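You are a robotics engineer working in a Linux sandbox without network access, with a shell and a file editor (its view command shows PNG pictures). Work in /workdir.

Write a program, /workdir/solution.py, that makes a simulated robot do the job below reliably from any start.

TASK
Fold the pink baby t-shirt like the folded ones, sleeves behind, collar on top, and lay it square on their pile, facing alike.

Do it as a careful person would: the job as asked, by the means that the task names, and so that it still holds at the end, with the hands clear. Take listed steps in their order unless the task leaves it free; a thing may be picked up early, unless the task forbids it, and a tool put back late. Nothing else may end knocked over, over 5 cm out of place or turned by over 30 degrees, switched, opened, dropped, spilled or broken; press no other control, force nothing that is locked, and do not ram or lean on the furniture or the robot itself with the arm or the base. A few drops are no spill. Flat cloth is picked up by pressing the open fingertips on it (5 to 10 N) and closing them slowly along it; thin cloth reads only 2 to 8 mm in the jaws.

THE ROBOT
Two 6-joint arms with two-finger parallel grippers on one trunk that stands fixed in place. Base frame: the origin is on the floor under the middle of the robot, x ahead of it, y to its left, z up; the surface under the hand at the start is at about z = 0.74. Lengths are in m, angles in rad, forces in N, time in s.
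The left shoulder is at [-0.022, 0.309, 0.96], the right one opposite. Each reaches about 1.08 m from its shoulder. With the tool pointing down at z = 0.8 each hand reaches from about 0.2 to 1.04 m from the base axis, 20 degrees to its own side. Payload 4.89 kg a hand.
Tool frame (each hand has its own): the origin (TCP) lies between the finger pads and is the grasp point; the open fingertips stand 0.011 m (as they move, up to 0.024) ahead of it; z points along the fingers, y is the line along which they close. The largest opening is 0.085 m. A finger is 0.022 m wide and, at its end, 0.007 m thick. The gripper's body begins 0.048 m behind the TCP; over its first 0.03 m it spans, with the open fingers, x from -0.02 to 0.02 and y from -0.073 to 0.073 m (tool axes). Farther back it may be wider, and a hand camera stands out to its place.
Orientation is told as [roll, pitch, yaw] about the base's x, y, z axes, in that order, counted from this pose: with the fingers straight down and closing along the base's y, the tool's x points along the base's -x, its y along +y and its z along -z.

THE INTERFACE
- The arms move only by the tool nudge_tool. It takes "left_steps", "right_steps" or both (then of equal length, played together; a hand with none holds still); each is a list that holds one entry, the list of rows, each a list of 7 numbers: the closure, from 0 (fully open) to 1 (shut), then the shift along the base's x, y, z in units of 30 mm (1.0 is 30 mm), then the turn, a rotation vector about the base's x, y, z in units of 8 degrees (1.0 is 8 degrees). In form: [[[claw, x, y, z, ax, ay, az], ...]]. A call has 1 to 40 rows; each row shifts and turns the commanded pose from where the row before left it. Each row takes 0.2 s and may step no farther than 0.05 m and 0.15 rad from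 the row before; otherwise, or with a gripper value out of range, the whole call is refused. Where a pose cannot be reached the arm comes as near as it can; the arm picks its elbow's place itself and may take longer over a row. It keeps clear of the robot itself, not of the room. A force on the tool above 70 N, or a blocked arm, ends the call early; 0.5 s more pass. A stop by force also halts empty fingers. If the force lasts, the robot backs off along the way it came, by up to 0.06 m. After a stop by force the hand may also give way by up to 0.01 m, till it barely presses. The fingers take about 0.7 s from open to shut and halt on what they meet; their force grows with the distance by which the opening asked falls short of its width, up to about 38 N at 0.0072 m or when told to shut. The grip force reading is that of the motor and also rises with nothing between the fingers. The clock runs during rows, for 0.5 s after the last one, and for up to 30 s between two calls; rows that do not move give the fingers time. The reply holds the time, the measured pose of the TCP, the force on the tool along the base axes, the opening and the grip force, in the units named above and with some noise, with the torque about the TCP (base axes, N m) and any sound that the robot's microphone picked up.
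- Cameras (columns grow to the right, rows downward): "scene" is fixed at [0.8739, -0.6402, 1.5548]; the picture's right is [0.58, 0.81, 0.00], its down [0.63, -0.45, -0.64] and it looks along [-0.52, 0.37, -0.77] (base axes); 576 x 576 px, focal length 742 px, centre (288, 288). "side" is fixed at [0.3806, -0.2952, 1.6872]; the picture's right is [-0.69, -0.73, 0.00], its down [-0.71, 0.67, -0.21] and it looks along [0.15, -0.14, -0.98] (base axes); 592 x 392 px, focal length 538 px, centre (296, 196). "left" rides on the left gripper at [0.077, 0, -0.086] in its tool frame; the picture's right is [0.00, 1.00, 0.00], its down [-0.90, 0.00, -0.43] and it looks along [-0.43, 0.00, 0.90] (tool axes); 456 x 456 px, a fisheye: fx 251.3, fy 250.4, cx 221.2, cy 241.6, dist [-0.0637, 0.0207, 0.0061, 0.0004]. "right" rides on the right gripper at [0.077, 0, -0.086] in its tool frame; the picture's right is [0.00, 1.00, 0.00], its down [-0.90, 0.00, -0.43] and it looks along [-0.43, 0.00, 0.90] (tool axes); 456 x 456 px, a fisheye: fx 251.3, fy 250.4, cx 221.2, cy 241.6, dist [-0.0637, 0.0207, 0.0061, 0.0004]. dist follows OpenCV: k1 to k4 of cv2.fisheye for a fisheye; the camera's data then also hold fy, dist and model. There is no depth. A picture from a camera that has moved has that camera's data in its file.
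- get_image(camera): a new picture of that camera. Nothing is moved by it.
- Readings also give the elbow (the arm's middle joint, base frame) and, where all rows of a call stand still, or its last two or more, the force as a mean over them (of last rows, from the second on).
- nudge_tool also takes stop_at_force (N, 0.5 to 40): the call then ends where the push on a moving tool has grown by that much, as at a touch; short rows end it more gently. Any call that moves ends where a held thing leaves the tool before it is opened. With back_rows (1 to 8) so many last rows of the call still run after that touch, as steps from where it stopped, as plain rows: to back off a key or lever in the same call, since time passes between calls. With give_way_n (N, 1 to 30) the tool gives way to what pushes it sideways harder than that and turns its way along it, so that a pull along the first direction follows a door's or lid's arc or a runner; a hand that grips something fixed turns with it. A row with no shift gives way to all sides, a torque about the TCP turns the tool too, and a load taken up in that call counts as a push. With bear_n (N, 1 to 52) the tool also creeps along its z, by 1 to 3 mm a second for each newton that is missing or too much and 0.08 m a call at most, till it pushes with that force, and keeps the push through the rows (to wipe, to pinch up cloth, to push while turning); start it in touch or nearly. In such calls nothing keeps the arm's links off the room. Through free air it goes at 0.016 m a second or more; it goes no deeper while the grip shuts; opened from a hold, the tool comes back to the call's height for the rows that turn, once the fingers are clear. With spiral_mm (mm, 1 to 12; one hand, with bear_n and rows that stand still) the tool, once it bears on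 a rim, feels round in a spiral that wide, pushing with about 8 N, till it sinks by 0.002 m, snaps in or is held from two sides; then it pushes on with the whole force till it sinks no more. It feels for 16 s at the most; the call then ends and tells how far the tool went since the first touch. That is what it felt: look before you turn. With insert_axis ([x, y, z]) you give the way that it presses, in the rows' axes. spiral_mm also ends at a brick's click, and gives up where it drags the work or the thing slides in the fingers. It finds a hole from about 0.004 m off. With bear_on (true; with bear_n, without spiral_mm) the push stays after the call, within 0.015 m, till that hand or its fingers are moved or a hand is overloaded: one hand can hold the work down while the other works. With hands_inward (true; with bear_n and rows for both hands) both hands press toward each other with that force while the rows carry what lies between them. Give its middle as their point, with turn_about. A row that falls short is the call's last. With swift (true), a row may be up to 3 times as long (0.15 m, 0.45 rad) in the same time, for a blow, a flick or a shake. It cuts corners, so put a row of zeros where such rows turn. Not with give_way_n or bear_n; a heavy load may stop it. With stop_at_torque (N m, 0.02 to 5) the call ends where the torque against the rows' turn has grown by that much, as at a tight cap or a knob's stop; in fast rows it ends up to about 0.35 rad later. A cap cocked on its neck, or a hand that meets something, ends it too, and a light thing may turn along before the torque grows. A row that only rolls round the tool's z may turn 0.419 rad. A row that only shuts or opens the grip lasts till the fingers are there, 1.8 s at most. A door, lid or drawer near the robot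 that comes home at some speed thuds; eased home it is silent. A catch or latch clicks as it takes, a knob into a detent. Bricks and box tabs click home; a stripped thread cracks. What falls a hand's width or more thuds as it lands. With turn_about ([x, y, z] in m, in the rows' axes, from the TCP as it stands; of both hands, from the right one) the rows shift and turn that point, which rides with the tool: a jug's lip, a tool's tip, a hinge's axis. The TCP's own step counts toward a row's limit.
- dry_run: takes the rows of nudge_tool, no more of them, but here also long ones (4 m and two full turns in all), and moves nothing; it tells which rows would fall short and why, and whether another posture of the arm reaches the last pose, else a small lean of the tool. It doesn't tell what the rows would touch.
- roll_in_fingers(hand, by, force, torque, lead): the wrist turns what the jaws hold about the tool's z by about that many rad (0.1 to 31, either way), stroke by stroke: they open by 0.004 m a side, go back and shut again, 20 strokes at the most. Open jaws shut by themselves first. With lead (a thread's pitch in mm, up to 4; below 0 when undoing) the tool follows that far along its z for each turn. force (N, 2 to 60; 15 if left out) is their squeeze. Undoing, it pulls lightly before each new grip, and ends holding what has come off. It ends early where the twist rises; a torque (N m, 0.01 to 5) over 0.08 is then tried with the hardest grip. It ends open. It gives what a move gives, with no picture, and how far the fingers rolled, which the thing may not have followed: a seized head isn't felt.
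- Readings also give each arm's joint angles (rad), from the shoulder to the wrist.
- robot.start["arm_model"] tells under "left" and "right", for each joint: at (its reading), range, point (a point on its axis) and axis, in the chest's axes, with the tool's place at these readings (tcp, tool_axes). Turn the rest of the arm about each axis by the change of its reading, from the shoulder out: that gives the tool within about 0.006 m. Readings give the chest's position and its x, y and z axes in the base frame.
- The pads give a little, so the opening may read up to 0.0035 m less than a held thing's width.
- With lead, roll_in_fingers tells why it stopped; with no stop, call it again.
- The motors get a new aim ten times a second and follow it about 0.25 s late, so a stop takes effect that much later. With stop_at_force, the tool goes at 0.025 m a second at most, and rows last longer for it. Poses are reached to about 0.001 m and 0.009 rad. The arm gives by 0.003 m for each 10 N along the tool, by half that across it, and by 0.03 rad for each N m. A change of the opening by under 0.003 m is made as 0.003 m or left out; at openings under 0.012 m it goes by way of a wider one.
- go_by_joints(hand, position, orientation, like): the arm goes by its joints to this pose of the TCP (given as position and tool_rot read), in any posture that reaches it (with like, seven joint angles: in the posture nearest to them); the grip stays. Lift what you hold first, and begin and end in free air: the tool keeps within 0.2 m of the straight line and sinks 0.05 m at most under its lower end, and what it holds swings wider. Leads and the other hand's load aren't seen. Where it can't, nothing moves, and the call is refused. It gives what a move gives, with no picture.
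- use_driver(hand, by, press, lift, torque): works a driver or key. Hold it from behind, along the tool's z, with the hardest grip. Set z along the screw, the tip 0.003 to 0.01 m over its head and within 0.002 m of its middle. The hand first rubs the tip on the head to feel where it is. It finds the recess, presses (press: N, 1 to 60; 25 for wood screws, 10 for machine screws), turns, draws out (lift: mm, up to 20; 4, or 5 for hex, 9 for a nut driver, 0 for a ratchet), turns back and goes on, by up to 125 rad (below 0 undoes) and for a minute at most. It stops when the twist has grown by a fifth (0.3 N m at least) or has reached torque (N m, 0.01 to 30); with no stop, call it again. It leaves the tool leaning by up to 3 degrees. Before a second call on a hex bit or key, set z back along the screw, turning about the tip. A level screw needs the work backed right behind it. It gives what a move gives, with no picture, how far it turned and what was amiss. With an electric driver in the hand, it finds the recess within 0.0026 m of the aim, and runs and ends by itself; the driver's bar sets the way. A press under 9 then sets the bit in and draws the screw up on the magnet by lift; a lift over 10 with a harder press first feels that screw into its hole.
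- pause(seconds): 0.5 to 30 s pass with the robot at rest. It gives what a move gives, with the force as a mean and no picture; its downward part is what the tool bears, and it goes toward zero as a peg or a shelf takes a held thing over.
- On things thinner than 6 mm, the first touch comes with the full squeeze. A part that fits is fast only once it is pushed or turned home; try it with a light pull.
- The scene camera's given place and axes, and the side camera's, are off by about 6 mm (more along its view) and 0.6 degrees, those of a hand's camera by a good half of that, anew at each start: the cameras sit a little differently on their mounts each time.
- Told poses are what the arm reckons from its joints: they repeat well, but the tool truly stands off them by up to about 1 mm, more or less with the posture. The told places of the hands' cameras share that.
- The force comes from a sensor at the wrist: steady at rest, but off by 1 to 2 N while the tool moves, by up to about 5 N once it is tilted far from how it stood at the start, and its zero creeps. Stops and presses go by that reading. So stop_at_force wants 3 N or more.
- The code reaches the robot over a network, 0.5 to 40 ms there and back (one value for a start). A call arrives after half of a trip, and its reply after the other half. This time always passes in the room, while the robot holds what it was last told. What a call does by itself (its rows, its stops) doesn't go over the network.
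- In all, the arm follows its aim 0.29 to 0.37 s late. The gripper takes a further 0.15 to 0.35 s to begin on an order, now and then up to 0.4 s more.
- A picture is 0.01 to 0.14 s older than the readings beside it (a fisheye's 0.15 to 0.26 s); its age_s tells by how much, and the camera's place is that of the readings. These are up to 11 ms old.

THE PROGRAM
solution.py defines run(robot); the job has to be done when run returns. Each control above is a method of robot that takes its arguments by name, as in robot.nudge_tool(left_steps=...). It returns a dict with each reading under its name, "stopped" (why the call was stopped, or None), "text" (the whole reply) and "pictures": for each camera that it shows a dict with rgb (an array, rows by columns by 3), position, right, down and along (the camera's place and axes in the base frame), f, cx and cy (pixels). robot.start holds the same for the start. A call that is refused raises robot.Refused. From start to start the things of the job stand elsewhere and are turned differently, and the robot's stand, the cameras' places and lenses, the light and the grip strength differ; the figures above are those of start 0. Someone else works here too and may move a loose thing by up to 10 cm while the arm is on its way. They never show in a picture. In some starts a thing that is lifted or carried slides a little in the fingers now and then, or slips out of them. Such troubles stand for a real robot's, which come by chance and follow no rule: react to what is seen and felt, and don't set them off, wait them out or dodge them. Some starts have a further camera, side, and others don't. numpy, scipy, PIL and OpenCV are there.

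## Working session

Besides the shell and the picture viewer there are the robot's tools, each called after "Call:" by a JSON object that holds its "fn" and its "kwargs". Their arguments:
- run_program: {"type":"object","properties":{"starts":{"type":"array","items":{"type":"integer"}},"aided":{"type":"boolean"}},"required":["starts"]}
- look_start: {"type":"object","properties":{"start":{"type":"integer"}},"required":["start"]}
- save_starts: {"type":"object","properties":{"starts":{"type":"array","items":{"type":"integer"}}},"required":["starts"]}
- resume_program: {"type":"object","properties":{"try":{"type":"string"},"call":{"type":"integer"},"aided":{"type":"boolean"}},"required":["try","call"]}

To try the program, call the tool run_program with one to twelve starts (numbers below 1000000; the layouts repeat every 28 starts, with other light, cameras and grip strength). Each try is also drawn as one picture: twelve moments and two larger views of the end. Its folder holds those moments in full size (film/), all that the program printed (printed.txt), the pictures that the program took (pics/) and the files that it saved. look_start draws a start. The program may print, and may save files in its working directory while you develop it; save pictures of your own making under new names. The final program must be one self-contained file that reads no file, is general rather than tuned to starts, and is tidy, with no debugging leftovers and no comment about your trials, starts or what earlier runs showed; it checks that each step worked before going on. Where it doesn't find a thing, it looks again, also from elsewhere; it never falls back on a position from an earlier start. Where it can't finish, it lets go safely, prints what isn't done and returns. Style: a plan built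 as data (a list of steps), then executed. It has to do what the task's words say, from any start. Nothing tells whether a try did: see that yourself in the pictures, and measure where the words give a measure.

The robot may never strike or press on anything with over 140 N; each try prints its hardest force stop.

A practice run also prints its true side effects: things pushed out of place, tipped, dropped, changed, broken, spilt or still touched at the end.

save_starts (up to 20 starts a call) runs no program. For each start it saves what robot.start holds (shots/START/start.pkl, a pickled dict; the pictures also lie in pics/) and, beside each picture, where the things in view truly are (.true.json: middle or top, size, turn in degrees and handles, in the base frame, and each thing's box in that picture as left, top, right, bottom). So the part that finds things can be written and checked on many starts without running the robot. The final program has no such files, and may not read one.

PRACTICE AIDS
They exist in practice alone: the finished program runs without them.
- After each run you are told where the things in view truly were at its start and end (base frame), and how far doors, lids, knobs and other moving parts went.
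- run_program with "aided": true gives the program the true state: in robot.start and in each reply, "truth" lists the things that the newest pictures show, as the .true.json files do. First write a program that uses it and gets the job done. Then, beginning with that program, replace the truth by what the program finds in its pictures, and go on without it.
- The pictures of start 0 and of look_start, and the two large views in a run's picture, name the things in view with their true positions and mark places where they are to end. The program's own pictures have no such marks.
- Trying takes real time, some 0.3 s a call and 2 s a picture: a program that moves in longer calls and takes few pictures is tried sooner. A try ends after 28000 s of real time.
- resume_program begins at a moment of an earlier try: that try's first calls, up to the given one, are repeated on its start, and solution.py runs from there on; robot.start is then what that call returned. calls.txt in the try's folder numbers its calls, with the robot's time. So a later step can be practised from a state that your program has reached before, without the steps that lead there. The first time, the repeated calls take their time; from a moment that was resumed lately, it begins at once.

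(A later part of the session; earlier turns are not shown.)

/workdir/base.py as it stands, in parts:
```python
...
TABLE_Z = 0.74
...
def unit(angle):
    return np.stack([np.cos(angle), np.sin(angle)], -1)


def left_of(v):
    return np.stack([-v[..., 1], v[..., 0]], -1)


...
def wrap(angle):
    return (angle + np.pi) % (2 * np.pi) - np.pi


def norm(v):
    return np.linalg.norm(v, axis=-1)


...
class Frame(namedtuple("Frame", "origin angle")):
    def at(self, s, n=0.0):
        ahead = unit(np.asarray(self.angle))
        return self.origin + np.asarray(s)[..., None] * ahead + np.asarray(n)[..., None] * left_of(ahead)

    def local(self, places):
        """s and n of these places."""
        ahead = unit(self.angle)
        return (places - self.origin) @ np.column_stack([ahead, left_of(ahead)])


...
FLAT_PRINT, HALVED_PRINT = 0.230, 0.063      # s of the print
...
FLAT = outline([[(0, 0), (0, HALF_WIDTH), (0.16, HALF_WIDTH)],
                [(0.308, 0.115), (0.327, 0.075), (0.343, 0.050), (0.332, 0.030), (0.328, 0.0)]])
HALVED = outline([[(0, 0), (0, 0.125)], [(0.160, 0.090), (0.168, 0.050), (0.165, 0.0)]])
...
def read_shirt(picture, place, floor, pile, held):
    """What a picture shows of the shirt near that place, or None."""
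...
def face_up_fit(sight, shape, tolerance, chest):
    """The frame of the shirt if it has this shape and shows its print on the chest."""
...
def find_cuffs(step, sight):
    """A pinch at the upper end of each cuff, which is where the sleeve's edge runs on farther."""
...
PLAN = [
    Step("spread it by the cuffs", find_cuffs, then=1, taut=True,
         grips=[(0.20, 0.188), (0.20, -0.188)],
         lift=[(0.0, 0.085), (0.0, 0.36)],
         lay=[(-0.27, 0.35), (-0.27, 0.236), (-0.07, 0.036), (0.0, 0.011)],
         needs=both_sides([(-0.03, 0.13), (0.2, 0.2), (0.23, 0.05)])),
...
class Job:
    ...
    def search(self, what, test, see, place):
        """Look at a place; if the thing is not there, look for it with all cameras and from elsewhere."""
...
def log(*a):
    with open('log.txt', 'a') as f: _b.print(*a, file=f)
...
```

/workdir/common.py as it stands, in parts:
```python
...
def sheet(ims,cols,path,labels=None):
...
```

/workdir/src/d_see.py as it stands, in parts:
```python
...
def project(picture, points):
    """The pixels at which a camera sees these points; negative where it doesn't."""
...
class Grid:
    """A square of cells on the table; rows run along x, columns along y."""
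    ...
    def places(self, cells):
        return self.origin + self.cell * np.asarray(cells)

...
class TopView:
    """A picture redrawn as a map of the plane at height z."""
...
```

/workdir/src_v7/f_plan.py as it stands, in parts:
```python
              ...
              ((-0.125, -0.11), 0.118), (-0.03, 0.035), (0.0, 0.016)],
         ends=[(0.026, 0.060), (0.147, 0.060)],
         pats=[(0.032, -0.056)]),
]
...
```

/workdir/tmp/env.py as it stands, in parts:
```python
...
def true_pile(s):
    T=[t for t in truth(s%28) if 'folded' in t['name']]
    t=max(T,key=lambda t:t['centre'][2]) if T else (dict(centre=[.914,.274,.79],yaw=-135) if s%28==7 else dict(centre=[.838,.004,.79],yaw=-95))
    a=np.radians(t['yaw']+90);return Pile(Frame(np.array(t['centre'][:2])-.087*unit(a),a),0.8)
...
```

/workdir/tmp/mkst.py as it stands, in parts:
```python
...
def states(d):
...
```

```bash
cd /workdir; sed -i 's/ends=\[(0.026, 0.060), (0.147, 0.060)\]/ends=[(0.025, 0.063), (0.146, 0.063)]/; s/pats=\[(0.032, -0.056)\]/pats=[(0.032, -0.053)]/' src/f_plan.py; grep -n "0.063\|pats" src/f_plan.py; ./mk.sh; ls -d runs/*_start{13,41,69,97,125,153} 2>/dev/null; grep -h "SIGHT\|ROUTE\|TROUBLE" runs/045_start153/log.txt runs/04*_start69/log.txt runs/0*_start97/log.txt runs/0*_start41/log.txt| cut -c1-220 | head -70; cat tmp/sg2.py; python tmp/sg2.py 300 'runs/045_start153/sight*.png'
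```

```text
13:#   pats:   s and n of the places that are patted flat afterwards
18:Step = namedtuple("Step", "name find grips lift lay ends needs then pats taut sides splays",
164:         ends=[(0.025, 0.063), (0.146, 0.063)],
165:         pats=[(0.032, -0.053)]),
runs/038_start41
runs/039_start69
runs/042_start97
runs/043_start97
runs/045_start153
SIGHT 1 centre [ 0.715 -0.346] area 0.0272 white 0.00000
ROUTE spread it by the cuffs: cost 1.62 pinch [[0.622, -0.337], [0.814, -0.38]] end [[0.663, -0.188], [0.851, -0.514]] lean pinch [16.  0.] max [28.  0.] end [0. 0.] gap 0.030
SIGHT 2 centre [ 0.72  -0.396] area 0.0376 white 0.00000 hem 12.7 (0.703 -0.478 59) half 29.6 (0.743 -0.315 -130)
ROUTE lay it out by a straight edge: cost 10.96 pinch [[0.615, -0.408], [0.761, -0.512]] end [[0.53, -0.447], [0.685, -0.537]] lean pinch [25.  0.] max [30.  9.] end [22.  0.] gap 0.025
SIGHT 3 centre [ 0.687 -0.358] area 0.0887 white 0.00158 hem 17.8 (0.595 -0.499 54) flat 16.8 (0.595 -0.507 59)
ROUTE shake it out by the far corners: cost -25.40 pinch [[0.562, -0.217], [0.881, -0.393]] end [[0.497, -0.277], [0.685, -0.603]] lean pinch [0. 0.] max [24. 24.] end [0. 0.] gap 0.082
SIGHT 4 centre [ 0.668 -0.397] area 0.0693 white 0.00049 hem 5.9 (0.778 -0.332 -151)
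ROUTE lay it flat by the hem: cost 0.83 pinch [[0.713, -0.238], [0.819, -0.433]] end [[0.727, -0.19], [0.883, -0.347]] lean pinch [7. 0.] max [33.  0.] end [0. 0.] gap 0.055
SIGHT 5 centre [ 0.704 -0.383] area 0.0894 white 0.00000 hem 2.7 (0.815 -0.262 -135) flat 8.9 (0.816 -0.259 -133)
ROUTE lay it flat by the hem: cost 0.61 pinch [[0.726, -0.188], [0.884, -0.35]] end [[0.524, -0.239], [0.524, -0.465]] lean pinch [2. 0.] max [52.  5.] end [0. 0.] gap 0.069
SIGHT 6 centre [ 0.648 -0.376] area 0.0865 white 0.00142 hem 8.6 (0.489 -0.360 -2) flat 14.5 (0.483 -0.358 -4)
ROUTE fold the lower half behind: cost 0.64 pinch [[0.649, -0.266], [0.633, -0.475]] end [[0.519, -0.296], [0.624, -0.478]] lean pinch [2. 0.] max [14.  0.] end [0. 0.] gap 0.047
SIGHT 7 centre [ 0.623 -0.356] area 0.0497 white 0.00151 hem 21.1 (0.546 -0.391 29) half 8.3 (0.550 -0.392 29)
ROUTE fold the sleeves behind, onto the pile: cost 0.40 pinch [[0.638, -0.256], [0.533, -0.316]] end [[0.677, 0.014], [0.557, 0.007]] lean pinch [ 7. 11.] max [47. 11.] end [11. 11.] gap 0.022
SIGHT 8 centre [ 0.621 -0.057] area 0.0254 white 0.00160
SIGHT 1 centre [ 0.72  -0.342] area 0.0268 white 0.00000
SIGHT 2 centre [ 0.607 -0.324] area 0.0277 white 0.00000 hem 25.0 (0.625 -0.390 97)
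ROUTE shake it out by two corners: cost 20.04 pinch [[0.524, -0.293], [0.704, -0.311]] end [[0.501, -0.204], [0.598, -0.567]] lean pinch [11. 11.] max [29. 19.] end [11. 11.] gap 0.042
SIGHT 3 centre [ 0.568 -0.292] area 0.0398 white 0.00153 hem 18.6 (0.501 -0.313 24) half 16.7 (0.506 -0.332 21)
SIGHT 4 centre [ 0.57  -0.293] area 0.0388 white 0.00135 hem 17.6 (0.503 -0.313 24) half 17.9 (0.505 -0.329 22)
ROUTE shake it out by two corners: cost 5.02 pinch [[0.656, -0.254], [0.571, -0.445]] end [[0.501, -0.204], [0.598, -0.567]] lean pinch [2. 0.] max [28. 14.] end [0. 0.] gap 0.082
SIGHT 5 centre [ 0.635 -0.281] area 0.0644 white 0.00000 hem 16.0 (0.628 -0.393 85)
SIGHT 6 centre [ 0.636 -0.282] area 0.0639 white 0.00000 hem 16.7 (0.628 -0.393 84)
ROUTE shake it out by two corners: cost 9.91 pinch [[0.551, -0.425], [0.74, -0.386]] end [[0.501, -0.204], [0.598, -0.567]] lean pinch [20. 11.] max [38. 19.] end [ 0. 11.] gap 0.032
SIGHT 7 centre [ 0.649 -0.318] area 0.0630 white 0.00000 hem 17.0 (0.658 -0.446 102)
ROUTE shake it out by two corners: cost 16.22 pinch [[0.481, -0.216], [0.809, -0.254]] end [[0.501, -0.204], [0.598, -0.567]] lean pinch [0. 0.] max [28. 14.] end [0. 0.] gap 0.029
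SIGHT 8 centre [ 0.636 -0.367] area 0.0673 white 0.00044 hem 15.0 (0.616 -0.243 -79)
ROUTE shake it out by two corners: cost 5.73 pinch [[0.494, -0.213], [0.526, -0.37]] end [[0.501, -0.204], [0.598, -0.567]] lean pinch [0. 0.] max [28. 14.] end [0. 0.] gap 0.049
SIGHT 9 centre [ 0.632 -0.286] area 0.0445 white 0.00049 hem 14.5 (0.622 -0.370 86) half 23.9 (0.623 -0.204 -67)
SIGHT 10 centre [ 0.633 -0.287] area 0.0445 white 0.00045 hem 14.7 (0.624 -0.372 86) half 22.6 (0.622 -0.206 -68)
ROUTE shake it out by two corners: cost 5.02 pinch [[0.538, -0.362], [0.74, -0.364]] end [[0.501, -0.204], [0.598, -0.567]] lean pinch [ 5. 11.] max [28. 19.] end [ 0. 11.] gap 0.027
SIGHT 11 centre [ 0.637 -0.272] area 0.0686 white 0.00048 hem 15.1 (0.504 -0.320 13)
SIGHT 12 centre [ 0.637 -0.274] area 0.0678 white 0.00054 hem 15.4 (0.505 -0.322 13)
ROUTE shake it out by two corners: cost 3.22 pinch [[0.771, -0.179], [0.776, -0.353]] end [[0.501, -0.204], [0.598, -0.567]] lean pinch [32. 11.] max [32. 19.] end [ 0. 11.] gap 0.024
SIGHT 13 centre [ 0.644 -0.279] area 0.0751 white 0.00000 hem 12.5 (0.505 -0.324 19)
SIGHT 14 centre [ 0.644 -0.28 ] area 0.0746 white 0.00000 hem 13.7 (0.506 -0.325 19)
ROUTE shake it out by two corners: cost 11.05 pinch [[0.568, -0.417], [0.765, -0.413]] end [[0.501, -0.204], [0.598, -0.567]] lean pinch [23. 11.] max [42. 19.] end [ 0. 11.] gap 0.033
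SIGHT 15 centre [ 0.641 -0.273] area 0.0695 white 0.00000 hem 10.8 (0.510 -0.310 16)
SIGHT 16 centre [ 0.642 -0.275] area 0.0689 white 0.00000 hem 10.9 (0.510 -0.311 15)
SIGHT 17 centre [ 0.641 -0.274] area 0.0688 white 0.00000 hem 11.9 (0.509 -0.309 14)
SIGHT 18 centre [ 0.642 -0.275] area 0.0692 white 0.00000 hem 11.2 (0.510 -0.311 15)
SIGHT 19 centre [ 0.593 -0.343] area 0.0615 white 0.00000 hem 13.3 (0.471 -0.360 9)
SIGHT 20 centre [ 0.594 -0.344] area 0.0617 white 0.00000 hem 14.2 (0.470 -0.361 8)
ROUTE shake it out by two corners: cost 2.65 pinch [[0.639, -0.228], [0.453, -0.259]] end [[0.501, -0.204], [0.598, -0.567]] lean pinch [0. 0.] max [28. 14.] end [0. 0.] gap 0.042
SIGHT 21 centre [ 0.636 -0.267] area 0.0697 white 0.00000 hem 11.6 (0.503 -0.310 14)
SIGHT 22 centre [ 0.637 -0.269] area 0.0693 white 0.00000 hem 11.8 (0.504 -0.312 14)
ROUTE shake it out by two corners: cost 9.62 pinch [[0.734, -0.161], [0.491, -0.202]] end [[0.501, -0.204], [0.598, -0.567]] lean pinch [0. 0.] max [28. 14.] end [0. 0.] gap 0.079
SIGHT 23 centre [ 0.613 -0.294] area 0.0626 white 0.00000 hem 15.8 (0.596 -0.156 -80)
SIGHT 24 centre [ 0.613 -0.294] area 0.0623 white 0.00000 hem 15.1 (0.595 -0.157 -79)
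SIGHT 1 centre [ 0.72  -0.342] area 0.0268 white 0.00000
SIGHT 2 centre [ 0.626 -0.326] area 0.0275 white 0.00000 hem 21.0 (0.642 -0.390 99)
ROUTE shake it out by the far corners: cost -4.39 pinch [[0.544, -0.299], [0.74, -0.36]] end [[0.501, -0.204], [0.598, -0.567]] lean pinch [11.  0.] max [29. 14.] end [11.  0.] gap 0.034
SIGHT 3 centre [ 0.588 -0.282] area 0.0489 white 0.00153 hem 15.2 (0.506 -0.323 20)
SIGHT 4 centre [ 0.59  -0.284] area 0.0477 white 0.00126 hem 15.5 (0.508 -0.324 18)
ROUTE shake it out by the far corners: cost -14.90 pinch [[0.514, -0.185], [0.681, -0.296]] end [[0.501, -0.204], [0.598, -0.567]] lean pinch [0. 0.] max [28. 14.] end [0. 0.] gap 0.021
SIGHT 5 centre [ 0.621 -0.324] area 0.0704 white 0.00000 hem 19.3 (0.674 -0.474 106)
SIGHT 6 centre [ 0.621 -0.324] area 0.0700 white 0.00000 hem 19.9 (0.675 -0.474 106)
ROUTE lay it out by a straight edge: cost 11.93 pinch [[0.709, -0.186], [0.528, -0.171]] end [[0.524, -0.385], [0.615, -0.542]] lean pinch [ 2. 11.] max [49. 17.] end [11. 11.] gap 0.051
SIGHT 7 centre [ 0.69  -0.392] area 0.0780 white 0.00000 hem 18.3 (0.551 -0.473 34) flat 23.9 (0.547 -0.478 33)
ROUTE lay it out by a straight edge: cost 12.41 pinch [[0.79, -0.27], [0.856, -0.474]] end [[0.729, -0.193], [0.88, -0.344]] lean pinch [29.  0.] max [33.  0.] end [3. 0.] gap 0.053
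SIGHT 8 centre [ 0.686 -0.341] area 0.0859 white 0.00000 hem 3.3 (0.608 -0.481 60)
ROUTE shake it out by the far corners: cost -24.11 pinch [[0.579, -0.184], [0.713, -0.527]] end [[0.501, -0.204], [0.598, -0.567]] lean pinch [0. 0.] max [28. 14.] end [0. 0.] gap 0.195
SIGHT 9 centre [ 0.64 -0.36] area 0.0663 white 0.00000 hem 20.2 (0.623 -0.216 -107)
ROUTE shake it out by the far corners: cost -21.00 pinch [[0.656, -0.231], [0.793, -0.43]] end [[0.501, -0.204], [0.598, -0.567]] lean pinch [0. 0.] max [28. 14.] end [0. 0.] gap 0.082
SIGHT 10 centre [ 0.637 -0.274] area 0.0803 white 0.00105 hem 7.6 (0.790 -0.283 180)
SIGHT 11 centre [ 0.637 -0.276] area 0.0794 white 0.00104 hem 7.9 (0.789 -0.284 180)
ROUTE lay it flat by the hem: cost 0.99 pinch [[0.777, -0.178], [0.778, -0.392]] end [[0.729, -0.193], [0.88, -0.344]] lean pinch [14.  0.] max [33.  0.] end [3. 0.] gap 0.052
SIGHT 12 centre [ 0.696 -0.364] area 0.0876 white 0.00134 hem 5.1 (0.815 -0.249 -135) flat 14.4 (0.815 -0.248 -136)
ROUTE fold the lower half behind: cost 1.00 pinch [[0.624, -0.288], [0.771, -0.438]] end [[0.573, -0.218], [0.776, -0.164]] lean pinch [11.  0.] max [29.  0.] end [11.  0.] gap 0.027
SIGHT 13 centre [ 0.688 -0.26 ] area 0.0487 white 0.00218 hem 23.8 (0.759 -0.318 122) half 6.1 (0.659 -0.183 -73)
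import sys,glob
sys.path.insert(0,'/workdir')
from common import *
sz=int(sys.argv[1]);ims=[];lab=[]
for a in sys.argv[2:]:
    for f in sorted(glob.glob(a)):
        ims.append(cv2.resize(np.array(Image.open(f))[60:-60,60:-60],(sz,sz),interpolation=cv2.INTER_AREA));lab.append(f.split('start')[1].replace('/sight',':')[:-4])
sheet(ims,min(len(ims),1560//sz),'tmp/a.png',lab)grep: runs/04*_start69/log.txt: No such file or directory
```

View /workdir/tmp/a.png

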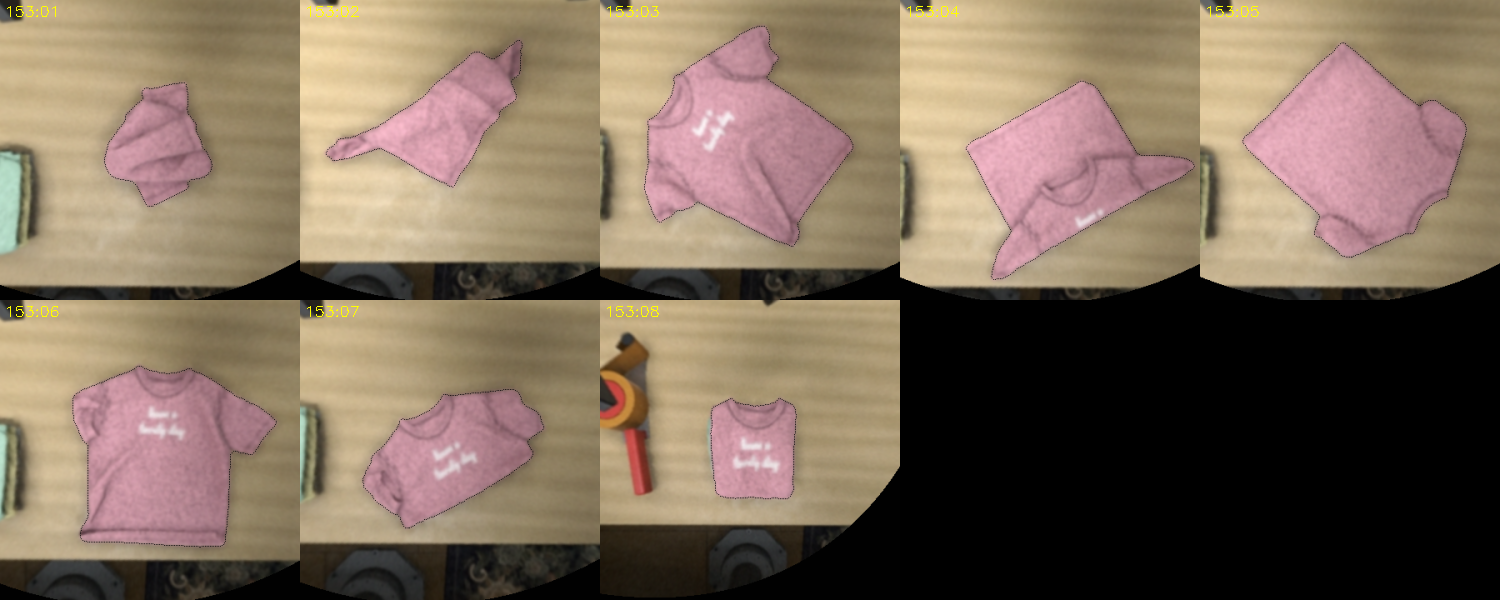

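```bash
cd /workdir; sed -n 10,26p runs/045_start153/log.txt | cut -c1-250; echo; grep -h "ROUTE spread" runs/04[45]*/log.txt | cut -c27-200; ls runs/045_start153/pics | head -30; cat tmp/mkst.py; cat tmp/p6.py
```

```text
SIGHT 1 centre [ 0.715 -0.346] area 0.0272 white 0.00000
ROUTE spread it by the cuffs: cost 1.62 pinch [[0.622, -0.337], [0.814, -0.38]] end [[0.663, -0.188], [0.851, -0.514]] lean pinch [16.  0.] max [28.  0.] end [0. 0.] gap 0.030
   call 19 rows t=31.9 wall=61 | l [0.622, -0.337, 0.81, -0.059, 0.269, -0.014] F=[0.6, -0.3, -0.1] o=0.036 | r [0.813, -0.38, 0.809, 0.178, -0.003, 0.001] F=[0.3, 0.0, -0.1] o=0.036 
   hover left 0.019
   hover right 0.0
   call 3 rows t=33.3 wall=72 | l [0.622, -0.337, 0.745, -0.049, 0.276, -0.017] F=[0.4, -0.2, -0.1] o=0.036 | r [0.814, -0.38, 0.745, 0.188, 0.002, 0.004] F=[0.0, -0.3, 0.0] o=0.036 
   call 10 rows t=41.7 wall=174 | l [0.625, -0.337, 0.743, -0.051, 0.286, -0.017] F=[-0.8, 0.9, 8.1] o=0.0073 | r [0.814, -0.38, 0.742, 0.18, 0.008, 0.003] F=[0.0, 1.1, 7.5] o=0.0035 
   call 24 rows t=47.1 wall=238 | l [0.429, -0.324, 1.085, -1.05, 0.066, -0.143] F=[-0.1, -0.1, 0.0] o=0.0032 | r [0.527, -0.493, 1.087, -1.047, -0.003, 0.004] F=[0.4, 0.2, -0.2] o=0.0032 
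   call 37 rows t=55.1 wall=305 | l [0.429, -0.324, 1.088, -1.048, 0.073, -0.149] F=[0.1, -0.6, -0.4] o=0.0032 | r [0.615, -0.649, 1.09, -1.046, -0.002, -0.004] F=[-0.6, 0.5, 0.0] o=0.0032 
   call 23 rows t=60.5 wall=353 | l [0.663, -0.188, 0.751, -1.04, 0.004, 0.003] F=[-0.4, -1.0, 0.7] o=0.0032 | r [0.851, -0.514, 0.751, -1.044, -0.0, 0.004] F=[-0.4, -0.4, 0.0] o=0.0032 
   call 1 rows t=62.0 wall=367 | l [0.663, -0.188, 0.751, -1.04, 0.004, 0.003] F=[-0.4, -0.6, 0.5] o=0.03 | r [0.851, -0.514, 0.752, -1.044, -0.0, 0.004] F=[-0.3, -0.3, 0.2] o=0.0293 
   call 2 rows t=63.0 wall=376 | l [0.663, -0.188, 0.821, -1.04, 0.004, 0.003] F=[0.1, 0.0, 0.0] o=0.0305 | r [0.851, -0.514, 0.821, -1.044, 0.001, 0.003] F=[0.2, -0.2, -0.8] o=0.0293 
   call 17 rows t=67.0 wall=384 | l [0.42, 0.419, 1.051, -0.005, -0.0, -0.002] F=[0.0, -0.6, 0.8] o=0.0853 | r [0.712, -0.404, 1.079, 0.026, 0.004, -0.004] F=[0.1, -0.1, 0.2] o=0.0848 
SIGHT 2 centre [ 0.72  -0.396] area 0.0376 white 0.00000 hem 12.7 (0.703 -0.478 59) half 29.6 (0.743 -0.315 -130)
ROUTE lay it out by a straight edge: cost 10.96 pinch [[0.615, -0.408], [0.761, -0.512]] end [[0.53, -0.447], [0.685, -0.537]] lean pinch [25.  0.] max [30.  9.] end [22.  0.] gap 0.025
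   call 20 rows t=73.0 wall=393 | l [0.614, -0.408, 0.81, -0.613, 0.355, -0.245] F=[0.5, -0.7, -0.2] o=0.0355 | r [0.761, -0.513, 0.81, -0.62, -0.003, 0.005] F=[0.0, -0.3, 0.1] o=0.0355 
   hover left 0.004

fs: cost 0.63 pinch [[0.595, -0.293], [0.711, -0.448]] end [[0.653, -0.273], [0.75, -0.636]] lean pinch [0. 0.] max [19.  0.] end [3. 0.] gap 0.032
fs: cost 0.22 pinch [[0.525, -0.121], [0.706, -0.196]] end [[0.613, 0.087], [0.71, -0.276]] lean pinch [ 0. 11.] max [ 0. 11.] end [ 0. 11.] gap 0.046
fs: cost 0.61 pinch [[0.539, -0.363], [0.699, -0.478]] end [[0.653, -0.253], [0.75, -0.616]] lean pinch [ 9. 11.] max [24. 11.] end [ 0. 11.] gap 0.051
fs: cost 0.23 pinch [[0.696, -0.046], [0.792, -0.214]] end [[0.78, 0.109], [0.78, -0.267]] lean pinch [0. 0.] max [0. 0.] end [0. 0.] gap 0.069
fs: cost 1.21 pinch [[0.643, -0.313], [0.774, -0.455]] end [[0.663, -0.268], [0.851, -0.594]] lean pinch [11.  0.] max [28.  0.] end [3. 0.] gap 0.033
fs: cost 0.33 pinch [[0.623, -0.31], [0.743, -0.459]] end [[0.623, -0.188], [0.811, -0.514]] lean pinch [7. 0.] max [24.  0.] end [0. 0.] gap 0.032
fs: cost 0.50 pinch [[0.638, -0.203], [0.825, -0.253]] end [[0.723, -0.048], [0.911, -0.374]] lean pinch [ 0. 11.] max [ 9. 11.] end [ 0. 11.] gap 0.026
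fs: cost 0.40 pinch [[0.535, -0.364], [0.703, -0.463]] end [[0.563, -0.128], [0.751, -0.454]] lean pinch [11. 11.] max [24. 11.] end [ 0. 11.] gap 0.043
fs: cost 1.59 pinch [[0.665, -0.369], [0.801, -0.503]] end [[0.674, -0.137], [0.94, -0.402]] lean pinch [36.  0.] max [42.  0.] end [11.  0.] gap 0.037
fs: cost 1.97 pinch [[0.646, -0.341], [0.838, -0.384]] end [[0.663, -0.208], [0.851, -0.534]] lean pinch [23.  0.] max [33.  0.] end [0. 0.] gap 0.030
fs: cost 0.59 pinch [[0.71, -0.278], [0.86, -0.4]] end [[0.674, -0.077], [0.94, -0.342]] lean pinch [18.  0.] max [33.  5.] end [0. 0.] gap 0.049
fs: cost 0.11 pinch [[0.58, -0.055], [0.706, -0.202]] end [[0.68, 0.109], [0.68, -0.267]] lean pinch [0. 0.] max [0. 0.] end [0. 0.] gap 0.069
fs: cost 0.67 pinch [[0.595, -0.294], [0.709, -0.449]] end [[0.653, -0.273], [0.75, -0.636]] lean pinch [0. 0.] max [19.  0.] end [3. 0.] gap 0.031
fs: cost 0.34 pinch [[0.514, -0.308], [0.691, -0.387]] end [[0.574, -0.037], [0.84, -0.302]] lean pinch [ 0. 11.] max [14. 11.] end [ 0. 11.] gap 0.024
fs: cost 0.16 pinch [[0.767, 0.065], [0.803, -0.127]] end [[0.643, 0.132], [0.831, -0.194]] lean pinch [0. 0.] max [0. 5.] end [0. 0.] gap 0.070
fs: cost 0.25 pinch [[0.598, -0.156], [0.766, -0.251]] end [[0.623, -0.068], [0.811, -0.394]] lean pinch [ 0. 11.] max [ 0. 11.] end [ 0. 11.] gap 0.047
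fs: cost 1.62 pinch [[0.622, -0.337], [0.814, -0.38]] end [[0.663, -0.188], [0.851, -0.514]] lean pinch [16.  0.] max [28.  0.] end [0. 0.] gap 0.030
fs: cost 0.75 pinch [[0.71, -0.034], [0.876, -0.13]] end [[0.86, 0.069], [0.86, -0.307]] lean pinch [0. 0.] max [ 0. 14.] end [0. 0.] gap 0.036
fs: cost 1.18 pinch [[0.679, -0.318], [0.842, -0.418]] end [[0.634, -0.157], [0.9, -0.422]] lean pinch [29.  0.] max [33.  0.] end [0. 0.] gap 0.034
fs: cost 0.23 pinch [[0.688, -0.001], [0.857, -0.095]] end [[0.78, 0.169], [0.78, -0.207]] lean pinch [0. 0.] max [ 0. 14.] end [0. 0.] gap 0.041
fs: cost 0.20 pinch [[0.685, 0.111], [0.803, -0.046]] end [[0.78, 0.169], [0.78, -0.207]] lean pinch [0. 0.] max [0. 9.] end [0. 0.] gap 0.072
fs: cost 0.11 pinch [[0.505, -0.04], [0.639, -0.183]] end [[0.593, 0.047], [0.69, -0.316]] lean pinch [0. 0.] max [0. 0.] end [0. 0.] gap 0.072
fs: cost 0.12 pinch [[0.495, 0.02], [0.656, -0.315]] end [[0.408, 0.063], [0.734, -0.125]] lean pinch [0. 0.] max [0. 0.] end [0. 0.] gap 0.071
fs: cost 0.68 pinch [[0.707, -0.287], [0.857, -0.411]] end [[0.674, -0.077], [0.94, -0.342]] lean pinch [20.  0.] max [33.  0.] end [0. 0.] gap 0.058
fs: cost 0.32 pinch [[0.543, -0.304], [0.645, -0.471]] end [[0.633, -0.233], [0.73, -0.596]] lean pinch [0. 0.] max [14.  0.] end [0. 0.] gap 0.037
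000_left.json
000_left.png
000_right.json
000_right.png
000_scene.json
000_scene.png
000_side.json
000_side.png
002_right.json
002_right.png
005_right.json
005_right.png
013_right.json
013_right.png
016_left.json
016_left.png
017_right.json
017_right.png
031_right.json
031_right.png
034_left.json
034_left.png
035_right.json
035_right.png
046_right.json
046_right.png
049_left.json
049_left.png
050_right.json
050_right.png
# states of tries: each sight that led to a route, with the pinch that was made
from p6 import *
def states(d):
    log=open(d+'/log.txt').read().split('\n')
    pile,room,S,pics=scene(d)
    high=[p for p in pics if p['position'][2]>1.175]
    held=[];k=0;last=None;out=[]
    for l in log:
        if l.startswith('   call 1 rows'): held=np.array([eval(x)[:2] for x in re.findall(r'\| [lr] (\[.*?\])',l)])
        if l.startswith('SIGHT'):
            c=np.array(list(map(float,re.search(r'centre \[([^\]]*)\]',l)[1].split())))
            last=None
            if pile.distance(c)>0 and k<len(high):
                s=read_shirt(high[k],c,TABLE_Z,pile,held);last=(s,high[k]);k+=1
        if l.startswith('ROUTE') and last is not None:
            out.append((*last,room,l));last=None
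    if last is not None: out.append((*last,room,''))
    return out
if __name__=='__main__':
    ims=[];lab=[];ALL=[]
    for a in sys.argv[1:]:
      for d in sorted(glob.glob('../runs/'+a)):
        for k,(s,p,room,l) in enumerate(states(d)):
            if s is None: continue
            g=Grid(s.shirt.centre,.25,.5/222);im=np.ascontiguousarray(np.clip(TopView(p,g,.746).rgb,0,255).astype('u1'))
            px=lambda q:tuple(int(v) for v in ((q-g.origin)/g.cell)[::-1])
            for q in s.held: cv2.circle(im,px(q),3,(0,255,255),-1)
            if l:
                pin=np.array(eval(re.search(r'pinch (\[\[.*?\]\])',l)[1]));cv2.line(im,px(pin[0]),px(pin[1]),(0,0,255),1)
            ims.append(im[::-1,::-1]);lab.append(f"{d.split('start')[1]}:{k} {l.split(':')[0][-9:]}");ALL.append((s,p,room,lab[-1]))
    sheet(ims,7,'a.png',lab);pickle.dump(ALL,open('last_states.pkl','wb'))
from env import *
import re
base.debug_sight=lambda *a:None
def scene(d):
    log=open(d+'/log.txt').read()
    cs=[np.array(list(map(float,m.split()))) for m in re.findall(r'SIGHT \d+ centre \[([^\]]*)\]',log)]
    pics=[loadpic(f) for f in sorted(glob.glob(d+'/pics/*.png')) if 'scene' not in f and 'side' not in f and '000_' not in f]
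    high=[p for p in pics if p['position'][2]>1.175]
    pile=true_pile(int(d.split('start')[1]))
    room=free_room(pics[:2]+high[:1],pile)
    return pile,room,[read_shirt(p,c,TABLE_Z,pile,[]) for c,p in zip(cs,high)],pics
if __name__=='__main__':
  for d in sorted(glob.glob('../runs/'+sys.argv[1])):
    pile,room,S,pics=scene(d)
    t=time.time();berth=find_berth(pile,room);print('==',d[8:],'berth shift',berth.centre-pile.centre,'%.1fs'%(time.time()-t))
    for k,s in enumerate(S[:3]):
        t=time.time()
        step=[st for st in PLAN[::-1]+REMEDIES if st.find(st,s)][0]
        if step is not PLAN[k]: print('  OTHER STEP',k,step.name)
        r=choose_route(step,step.find(step,s),room,pile,berth)
        if r is None: print('  NO ROUTE',step.name)
        if time.time()-t>5: print('  slow %.0f'%(time.time()-t))
    if len(S)>3: print('  side holds',len(find_side(PLAN[3],S[3])))
    s=read_shirt(pics[-1],pile.centre,pile.top,pile,[])
    if s and pile.distance(s.shirt.centre)==0: print('  ',faults_of(s))
```

```bash
cd /workdir/tmp; cat > r5.py <<'EOF'
from p6 import *
ims=[];lab=[]
for d in sorted(glob.glob('../runs/03[89]_*')+glob.glob('../runs/04[2-9]_*')):
    L=open(d+'/log.txt').read().split('\n')
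    k=[i for i,l in enumerate(L) if l.startswith(('ROUTE','SIGHT'))]
    if len(k)<3 or not L[k[1]].startswith('ROUTE spread'): continue
    l=[l for l in L[k[1]:k[2]] if 'call 10 rows' in l]
    if not l: continue
    l=l[0]
    P=np.array([eval(x) for x in re.findall(r'\| [lr] (\[.*?\])',l)]);o=[float(x)*1000 for x in re.findall(r'o=(\S+)',l)]
    fs=[f for f in sorted(glob.glob(d+'/pics/*.png')) if 'scene' not in f and 'side' not in f and '000_' not in f]
    p=[q for q in map(loadpic,fs[:5]) if q['position'][2]>1.175][0]
    s=read_shirt(p,P[:,:2].mean(0),TABLE_Z,true_pile(int(d.split('start')[1])),[])
    H=find_cuffs(PLAN[0],s)[0]
    if norm(H.places[0]-P[0,:2])>.05: H=H._replace(places=H.places[::-1],outward=H.outward[::-1])
    tw=wrap(2*(P[:,3]-H.outward))/2
    lean=[(P[i,4:]@unit(H.outward[i]),P[i,4:]@left_of(unit(H.outward[i]))) for i in (0,1)]
    print(d[8:].ljust(13),'L%2d'%(int(d.split('start')[1])%28),'open',np.round(o,1),'twist',np.round(tw,1),'lean',np.round(lean,2).ravel(),L[k[2]][31:43],L[k[2]][57:68])
EOF
python r5.py
```

```text
038_start29   L 1 open [4.  3.2] twist [ 0. -0.] lean [-0.08  0.   -0.2   0.01] area 0.0635  hem 4.3 (0.
038_start31   L 3 open [3.2 3.2] twist [0. 0.] lean [ 0.    0.01 -0.2  -0.  ] area 0.0648  hem 6.9 (0.
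038_start33   L 5 open [4.  3.3] twist [ 0. -0.] lean [-0.    0.   -0.19  0.  ] area 0.0631  hem 4.4 (0.
038_start35   L 7 open [3.6 3.6] twist [-0.  0.] lean [-0.01 -0.   -0.    0.01] area 0.0652  hem 4.3 (0.
038_start36   L 8 open [3.2 3.2] twist [-0.  0.] lean [-0.   0.  -0.2 -0. ] area 0.0634  hem 5.1 (0.
038_start37   L 9 open [3.6 3.2] twist [-0.  0.] lean [-0.  0. -0.  0.] area 0.0653  hem 4.5 (0.
038_start48   L20 open [3.2 2.7] twist [-0.  0.] lean [0.   0.01 0.01 0.01] area 0.0737  hem 2.2 (0.
038_start49   L21 open [3.2 3.5] twist [-0. -0.] lean [-0.52  0.02  0.    0.  ] area 0.0656  hem 3.9 (0.
038_start50   L22 open [3.6 4. ] twist [0. 0.] lean [-0.01  0.01  0.    0.01] area 0.0638  hem 3.7 (0.
038_start51   L23 open [3.1 5.1] twist [ 0. -0.] lean [-0.01  0.01  0.   -0.  ] area 0.0671  hem 3.0 (0.
038_start52   L24 open [3.2 3.7] twist [0. 0.] lean [-0.01  0.   -0.    0.  ] area 0.0668  hem 3.7 (0.
039_start59   L 3 open [3.7 4.1] twist [-0. -0.] lean [ 0.   0.  -0.2  0. ] area 0.0628  hem 7.2 (0.
039_start64   L 8 open [3.5 3.5] twist [0. 0.] lean [-0.    0.   -0.19  0.  ] area 0.0621  hem 5.2 (0.
039_start69   L13 open [3.1 3.6] twist [-0.5 -0.5] lean [-0.28  0.16  0.    0.  ] area 0.0491  hem 19.5 (0
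039_start76   L20 open [3.7 3.7] twist [-0.  0.] lean [-0.  0.  0.  0.] area 0.0681  hem 4.0 (0.
039_start77   L21 open [3.7 3.1] twist [ 0. -0.] lean [-0.6   0.    0.01  0.  ] area 0.0669  hem 3.7 (0.
039_start79   L23 open [3.2 3.2] twist [0. 0.] lean [-0.    0.01  0.    0.  ] area 0.0646  hem 3.5 (0.
042_start57   L 1 open [3.8 3.5] twist [-0. -0.] lean [-0.2   0.01  0.01 -0.  ] area 0.0340  hem 22.4 (0
042_start61   L 5 open [4.  3.6] twist [-0.  0.] lean [ 0.   0.  -0.2  0. ] area 0.0659  hem 3.9 (0.
042_start65   L 9 open [3.5 3.5] twist [-0.  0.] lean [-0.    0.   -0.    0.01] area 0.0659  hem 1.9 (0.
042_start78   L22 open [3.2 3.6] twist [0. 0.] lean [-0.    0.01  0.    0.  ] area 0.0641  hem 16.0 (0
042_start80   L24 open [3.5 3.5] twist [-0.  0.] lean [-0.    0.01  0.01  0.01] area 0.0660  hem 5.4 (0.
043_start10   L10 open [6.9 3.9] twist [-0. -0.] lean [-0.    0.01  0.01  0.01] area 0.0628  hem 6.3 (0.
043_start12   L12 open [3.5 3.2] twist [-0.  0.] lean [-0.    0.01  0.    0.01] area 0.0654  hem 3.9 (0.
043_start2    L 2 open [5.1 3.2] twist [-0. -0.] lean [-0.    0.01 -0.2  -0.  ] area 0.0320  hem 16.1 (0
043_start4    L 4 open [4.  3.6] twist [0. 0.] lean [-0.2   0.01 -0.2   0.  ] area 0.0265  hem 16.9 (0
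043_start57   L 1 open [3.5 3.2] twist [-0.  0.] lean [-0.21  0.    0.01  0.01] area 0.0291  hem 17.1 (0
043_start6    L 6 open [3.6 3.6] twist [ 0. -0.] lean [-0.    0.01 -0.    0.  ] area 0.0641  hem 5.1 (0.
043_start61   L 5 open [3.6 3.6] twist [ 0. -0.] lean [ 0.    0.01 -0.2   0.  ] area 0.0657  hem 4.9 (0.
043_start65   L 9 open [3.5 3.2] twist [-0.  0.] lean [-0.    0.    0.    0.01] area 0.0659  hem 3.2 (0.
043_start78   L22 open [3.2 4. ] twist [ 0. -0.] lean [-0.01  0.    0.01  0.01] area 0.0650  hem 6.3 (0.
043_start79   L23 open [3.2 3.2] twist [0. 0.] lean [-0.01  0.    0.    0.  ] area 0.0642  hem 3.3 (0.
043_start80   L24 open [3.5 3.2] twist [-0. -0.] lean [0.   0.   0.   0.01] area 0.0640  hem 5.7 (0.
044_start112  L 0 open [3.6 3.1] twist [0. 0.] lean [-0.  0.  0.  0.] area 0.0654  hem 5.0 (0.
044_start114  L 2 open [3.2 5.2] twist [0. 0.] lean [-0.01  0.01 -0.2   0.  ] area 0.0654  hem 4.9 (0.
044_start116  L 4 open [3.5 3.5] twist [-0.  0.] lean [-0.16  0.   -0.19  0.  ] area 0.0679  hem 3.4 (0.
044_start123  L11 open [3.6 3.1] twist [-0.  0.] lean [-0.01  0.01  0.01  0.  ] area 0.0645  hem 3.5 (0.
044_start126  L14 open [4.1 3.5] twist [-0. -0.] lean [-0.2   0.01  0.    0.01] area 0.0650  hem 5.4 (0.
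044_start127  L15 open [5.1 3.2] twist [-0. -0.] lean [-0.12  0.01 -0.    0.01] area 0.0650  hem 6.3 (0.
044_start128  L16 open [6.8 3.2] twist [-0.  0.] lean [-0.    0.01 -0.2   0.  ] area 0.0640  hem 4.8 (0.
044_start129  L17 open [3. 3.] twist [0. 0.] lean [-0.2   0.01 -0.2   0.  ] area 0.0635  hem 4.3 (0.
044_start130  L18 open [3.1 3.7] twist [0. 0.] lean [-0.65  0.    0.01  0.  ] area 0.0627  hem 7.8 (0.
044_start131  L19 open [2.6 3.6] twist [-0.5 -0. ] lean [-0.35  0.19  0.   -0.  ] area 0.0680  hem 2.3 (0.
044_start137  L25 open [3.6 4.1] twist [0. 0.] lean [-0.33  0.    0.01  0.01] area 0.0637  hem 6.6 (0.
044_start138  L26 open [3.6 6.1] twist [-0. -0.] lean [-0.    0.    0.    0.01] area 0.0689  hem 4.7 (0.
045_start140  L 0 open [3.5 3.2] twist [0. 0.] lean [-0.01  0.01  0.01  0.01] area 0.0641  hem 5.8 (0.
045_start143  L 3 open [3.1 3.1] twist [-0.  0.] lean [ 0.    0.01 -0.19  0.  ] area 0.0684  hem 4.8 (0.
045_start147  L 7 open [3.6 2.7] twist [-0.  0.] lean [-0. -0. -0.  0.] area 0.0639  hem 6.9 (0.
045_start148  L 8 open [3.3 3.3] twist [-0. -0.] lean [-0.01  0.   -0.2   0.  ] area 0.0623  hem 5.1 (0.
045_start153  L13 open [7.3 3.5] twist [-0.5  0. ] lean [-0.25  0.14  0.01  0.  ] area 0.0376  hem 12.7 (0
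045_start160  L20 open [3.2 3.2] twist [0. 0.] lean [-0.01  0.01  0.    0.  ] area 0.0678  hem 6.8 (0.
045_start161  L21 open [2.9 3.6] twist [0. 0.] lean [-0.51  0.01  0.01  0.01] area 0.0610  hem 5.4 (0.
045_start162  L22 open [3.6 3.6] twist [0. 0.] lean [-0.    0.01  0.01  0.  ] area 0.0659  hem 2.3 (0.
045_start163  L23 open [3.2 2.7] twist [0. 0.] lean [-0. -0.  0.  0.] area 0.0649  hem 1.7 (0.
045_start164  L24 open [3.2 3.2] twist [-0. -0.] lean [-0.  0.  0.  0.] area 0.0676  hem 4.1 (0.
045_start165  L25 open [3.7 3.2] twist [-0.  0.] lean [-0.36  0.01  0.01 -0.  ] area 0.0652  hem 3.8 (0.
045_start167  L27 open [3.2 3.2] twist [ 0. -0.] lean [-0.  0. -0.  0.] area 0.0654  hem 3.7 (0.
```

```bash
cd /workdir/tmp; cat > r6.py <<'EOF'
from p6 import *
ims=[];lab=[]
for n in sys.argv[1:]:
    d='../runs/'+n
    L=open(d+'/log.txt').read().split('\n')
    k=[i for i,l in enumerate(L) if l.startswith(('ROUTE','SIGHT'))]
    l=[l for l in L[k[1]:k[2]] if 'call 10 rows' in l][0]
    P=np.array([eval(x) for x in re.findall(r'\| [lr] (\[.*?\])',l)])
    fs=[f for f in sorted(glob.glob(d+'/pics/*.png')) if 'scene' not in f and 'side' not in f and '000_' not in f]
    hi=[q for q in map(loadpic,fs[:8]) if q['position'][2]>1.175]
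    g=Grid(P[:,:2].mean(0),.13,.26/380);im=np.ascontiguousarray(TopView(hi[0],g,.746).rgb.clip(0,255).astype('u1'))
    px=lambda q:tuple(int(v) for v in ((q-g.origin)/g.cell)[::-1])
    for p in P:
        F=Frame(p[:2],p[3])
        for sg in (1,-1):
            cv2.polylines(im,[np.array([px(F.at(a,sg*b)) for a,b in ((-.011,.0175),(.011,.0175),(.011,.0245),(-.011,.0245))])],True,(0,0,255),1)
    ims.append(im[::-1,::-1]);lab.append(n)
    g=Grid(np.array(eval(re.search(r'end (\[\[.*?\]\])',L[k[1]])[1])).mean(0),.28,.56/380)
    ims.append(TopView(hi[1],g,.746).rgb.clip(0,255).astype('u1')[::-1,::-1]);lab.append('after')
sheet(ims,4,'a.png',lab)
EOF
python r6.py 039_start69 045_start153 044_start131 044_start128 044_start130 045_start164
```

```text
(no output)
```

View /workdir/tmp/a.png

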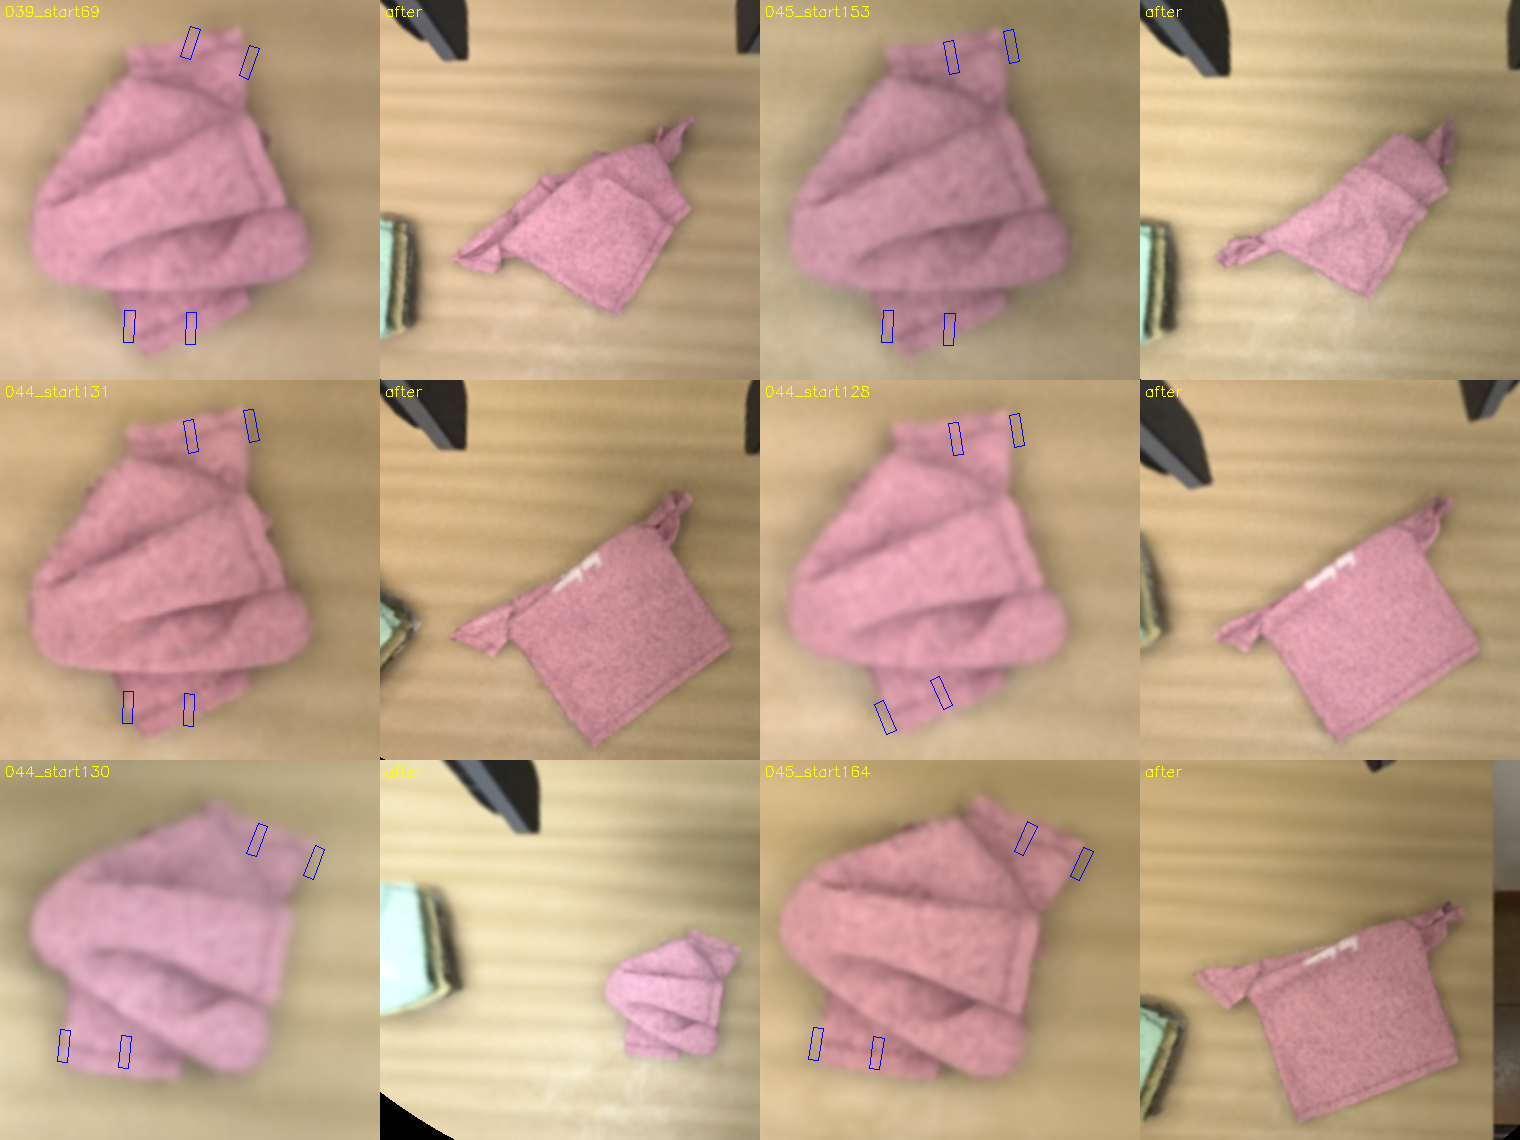

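```bash
cd /workdir/tmp; cat > r7.py <<'EOF'
from p6 import *
import mkst
ims=[];lab=[]
def crop(p,F,s0,s1,z,w=.23,c=.0018):
    ss,nn=np.meshgrid(np.arange(s1,s0,-c),np.arange(w,-w,-c),indexing='ij');P=F.at(ss,nn)
    return cv2.remap(p['rgb'],project(p,np.dstack([P,np.full(ss.shape,z)])),None,cv2.INTER_CUBIC)
for a in sys.argv[1:]:
  for d in sorted(glob.glob('../runs/'+a)):
    S=[x for x in mkst.states(d) if x[0] is not None]
    k=[i for i,x in enumerate(S) if 'the sleeves' in x[3]]
    if not k: continue
    k=k[0];h=S[k];f=S[k-1]
    Ff=face_up_fit(f[0],FLAT,.03,FLAT_PRINT);Fh=face_up_fit(h[0],HALVED,.03,HALVED_PRINT)
    if Ff is None or Fh is None: continue
    A=crop(f[1],Ff,-.01,.36,.746);B=np.ascontiguousarray(crop(h[1],Fh,-.02,.2,.746))
    for q in eval(re.search(r'pinch (\[\[.*?\]\])',h[3])[1]):
        l=Fh.local(np.array(q));cv2.circle(B,(int((.23-l[1])/.0018),int((.2-l[0])/.0018)),3,(0,0,255),-1)
    ims.append(np.vstack([A,B]));lab.append(d.split('start')[1])
sheet(ims,6,'a.png',lab)
EOF
python r7.py '044_*' '045_*'
```

```text
(no output)
```

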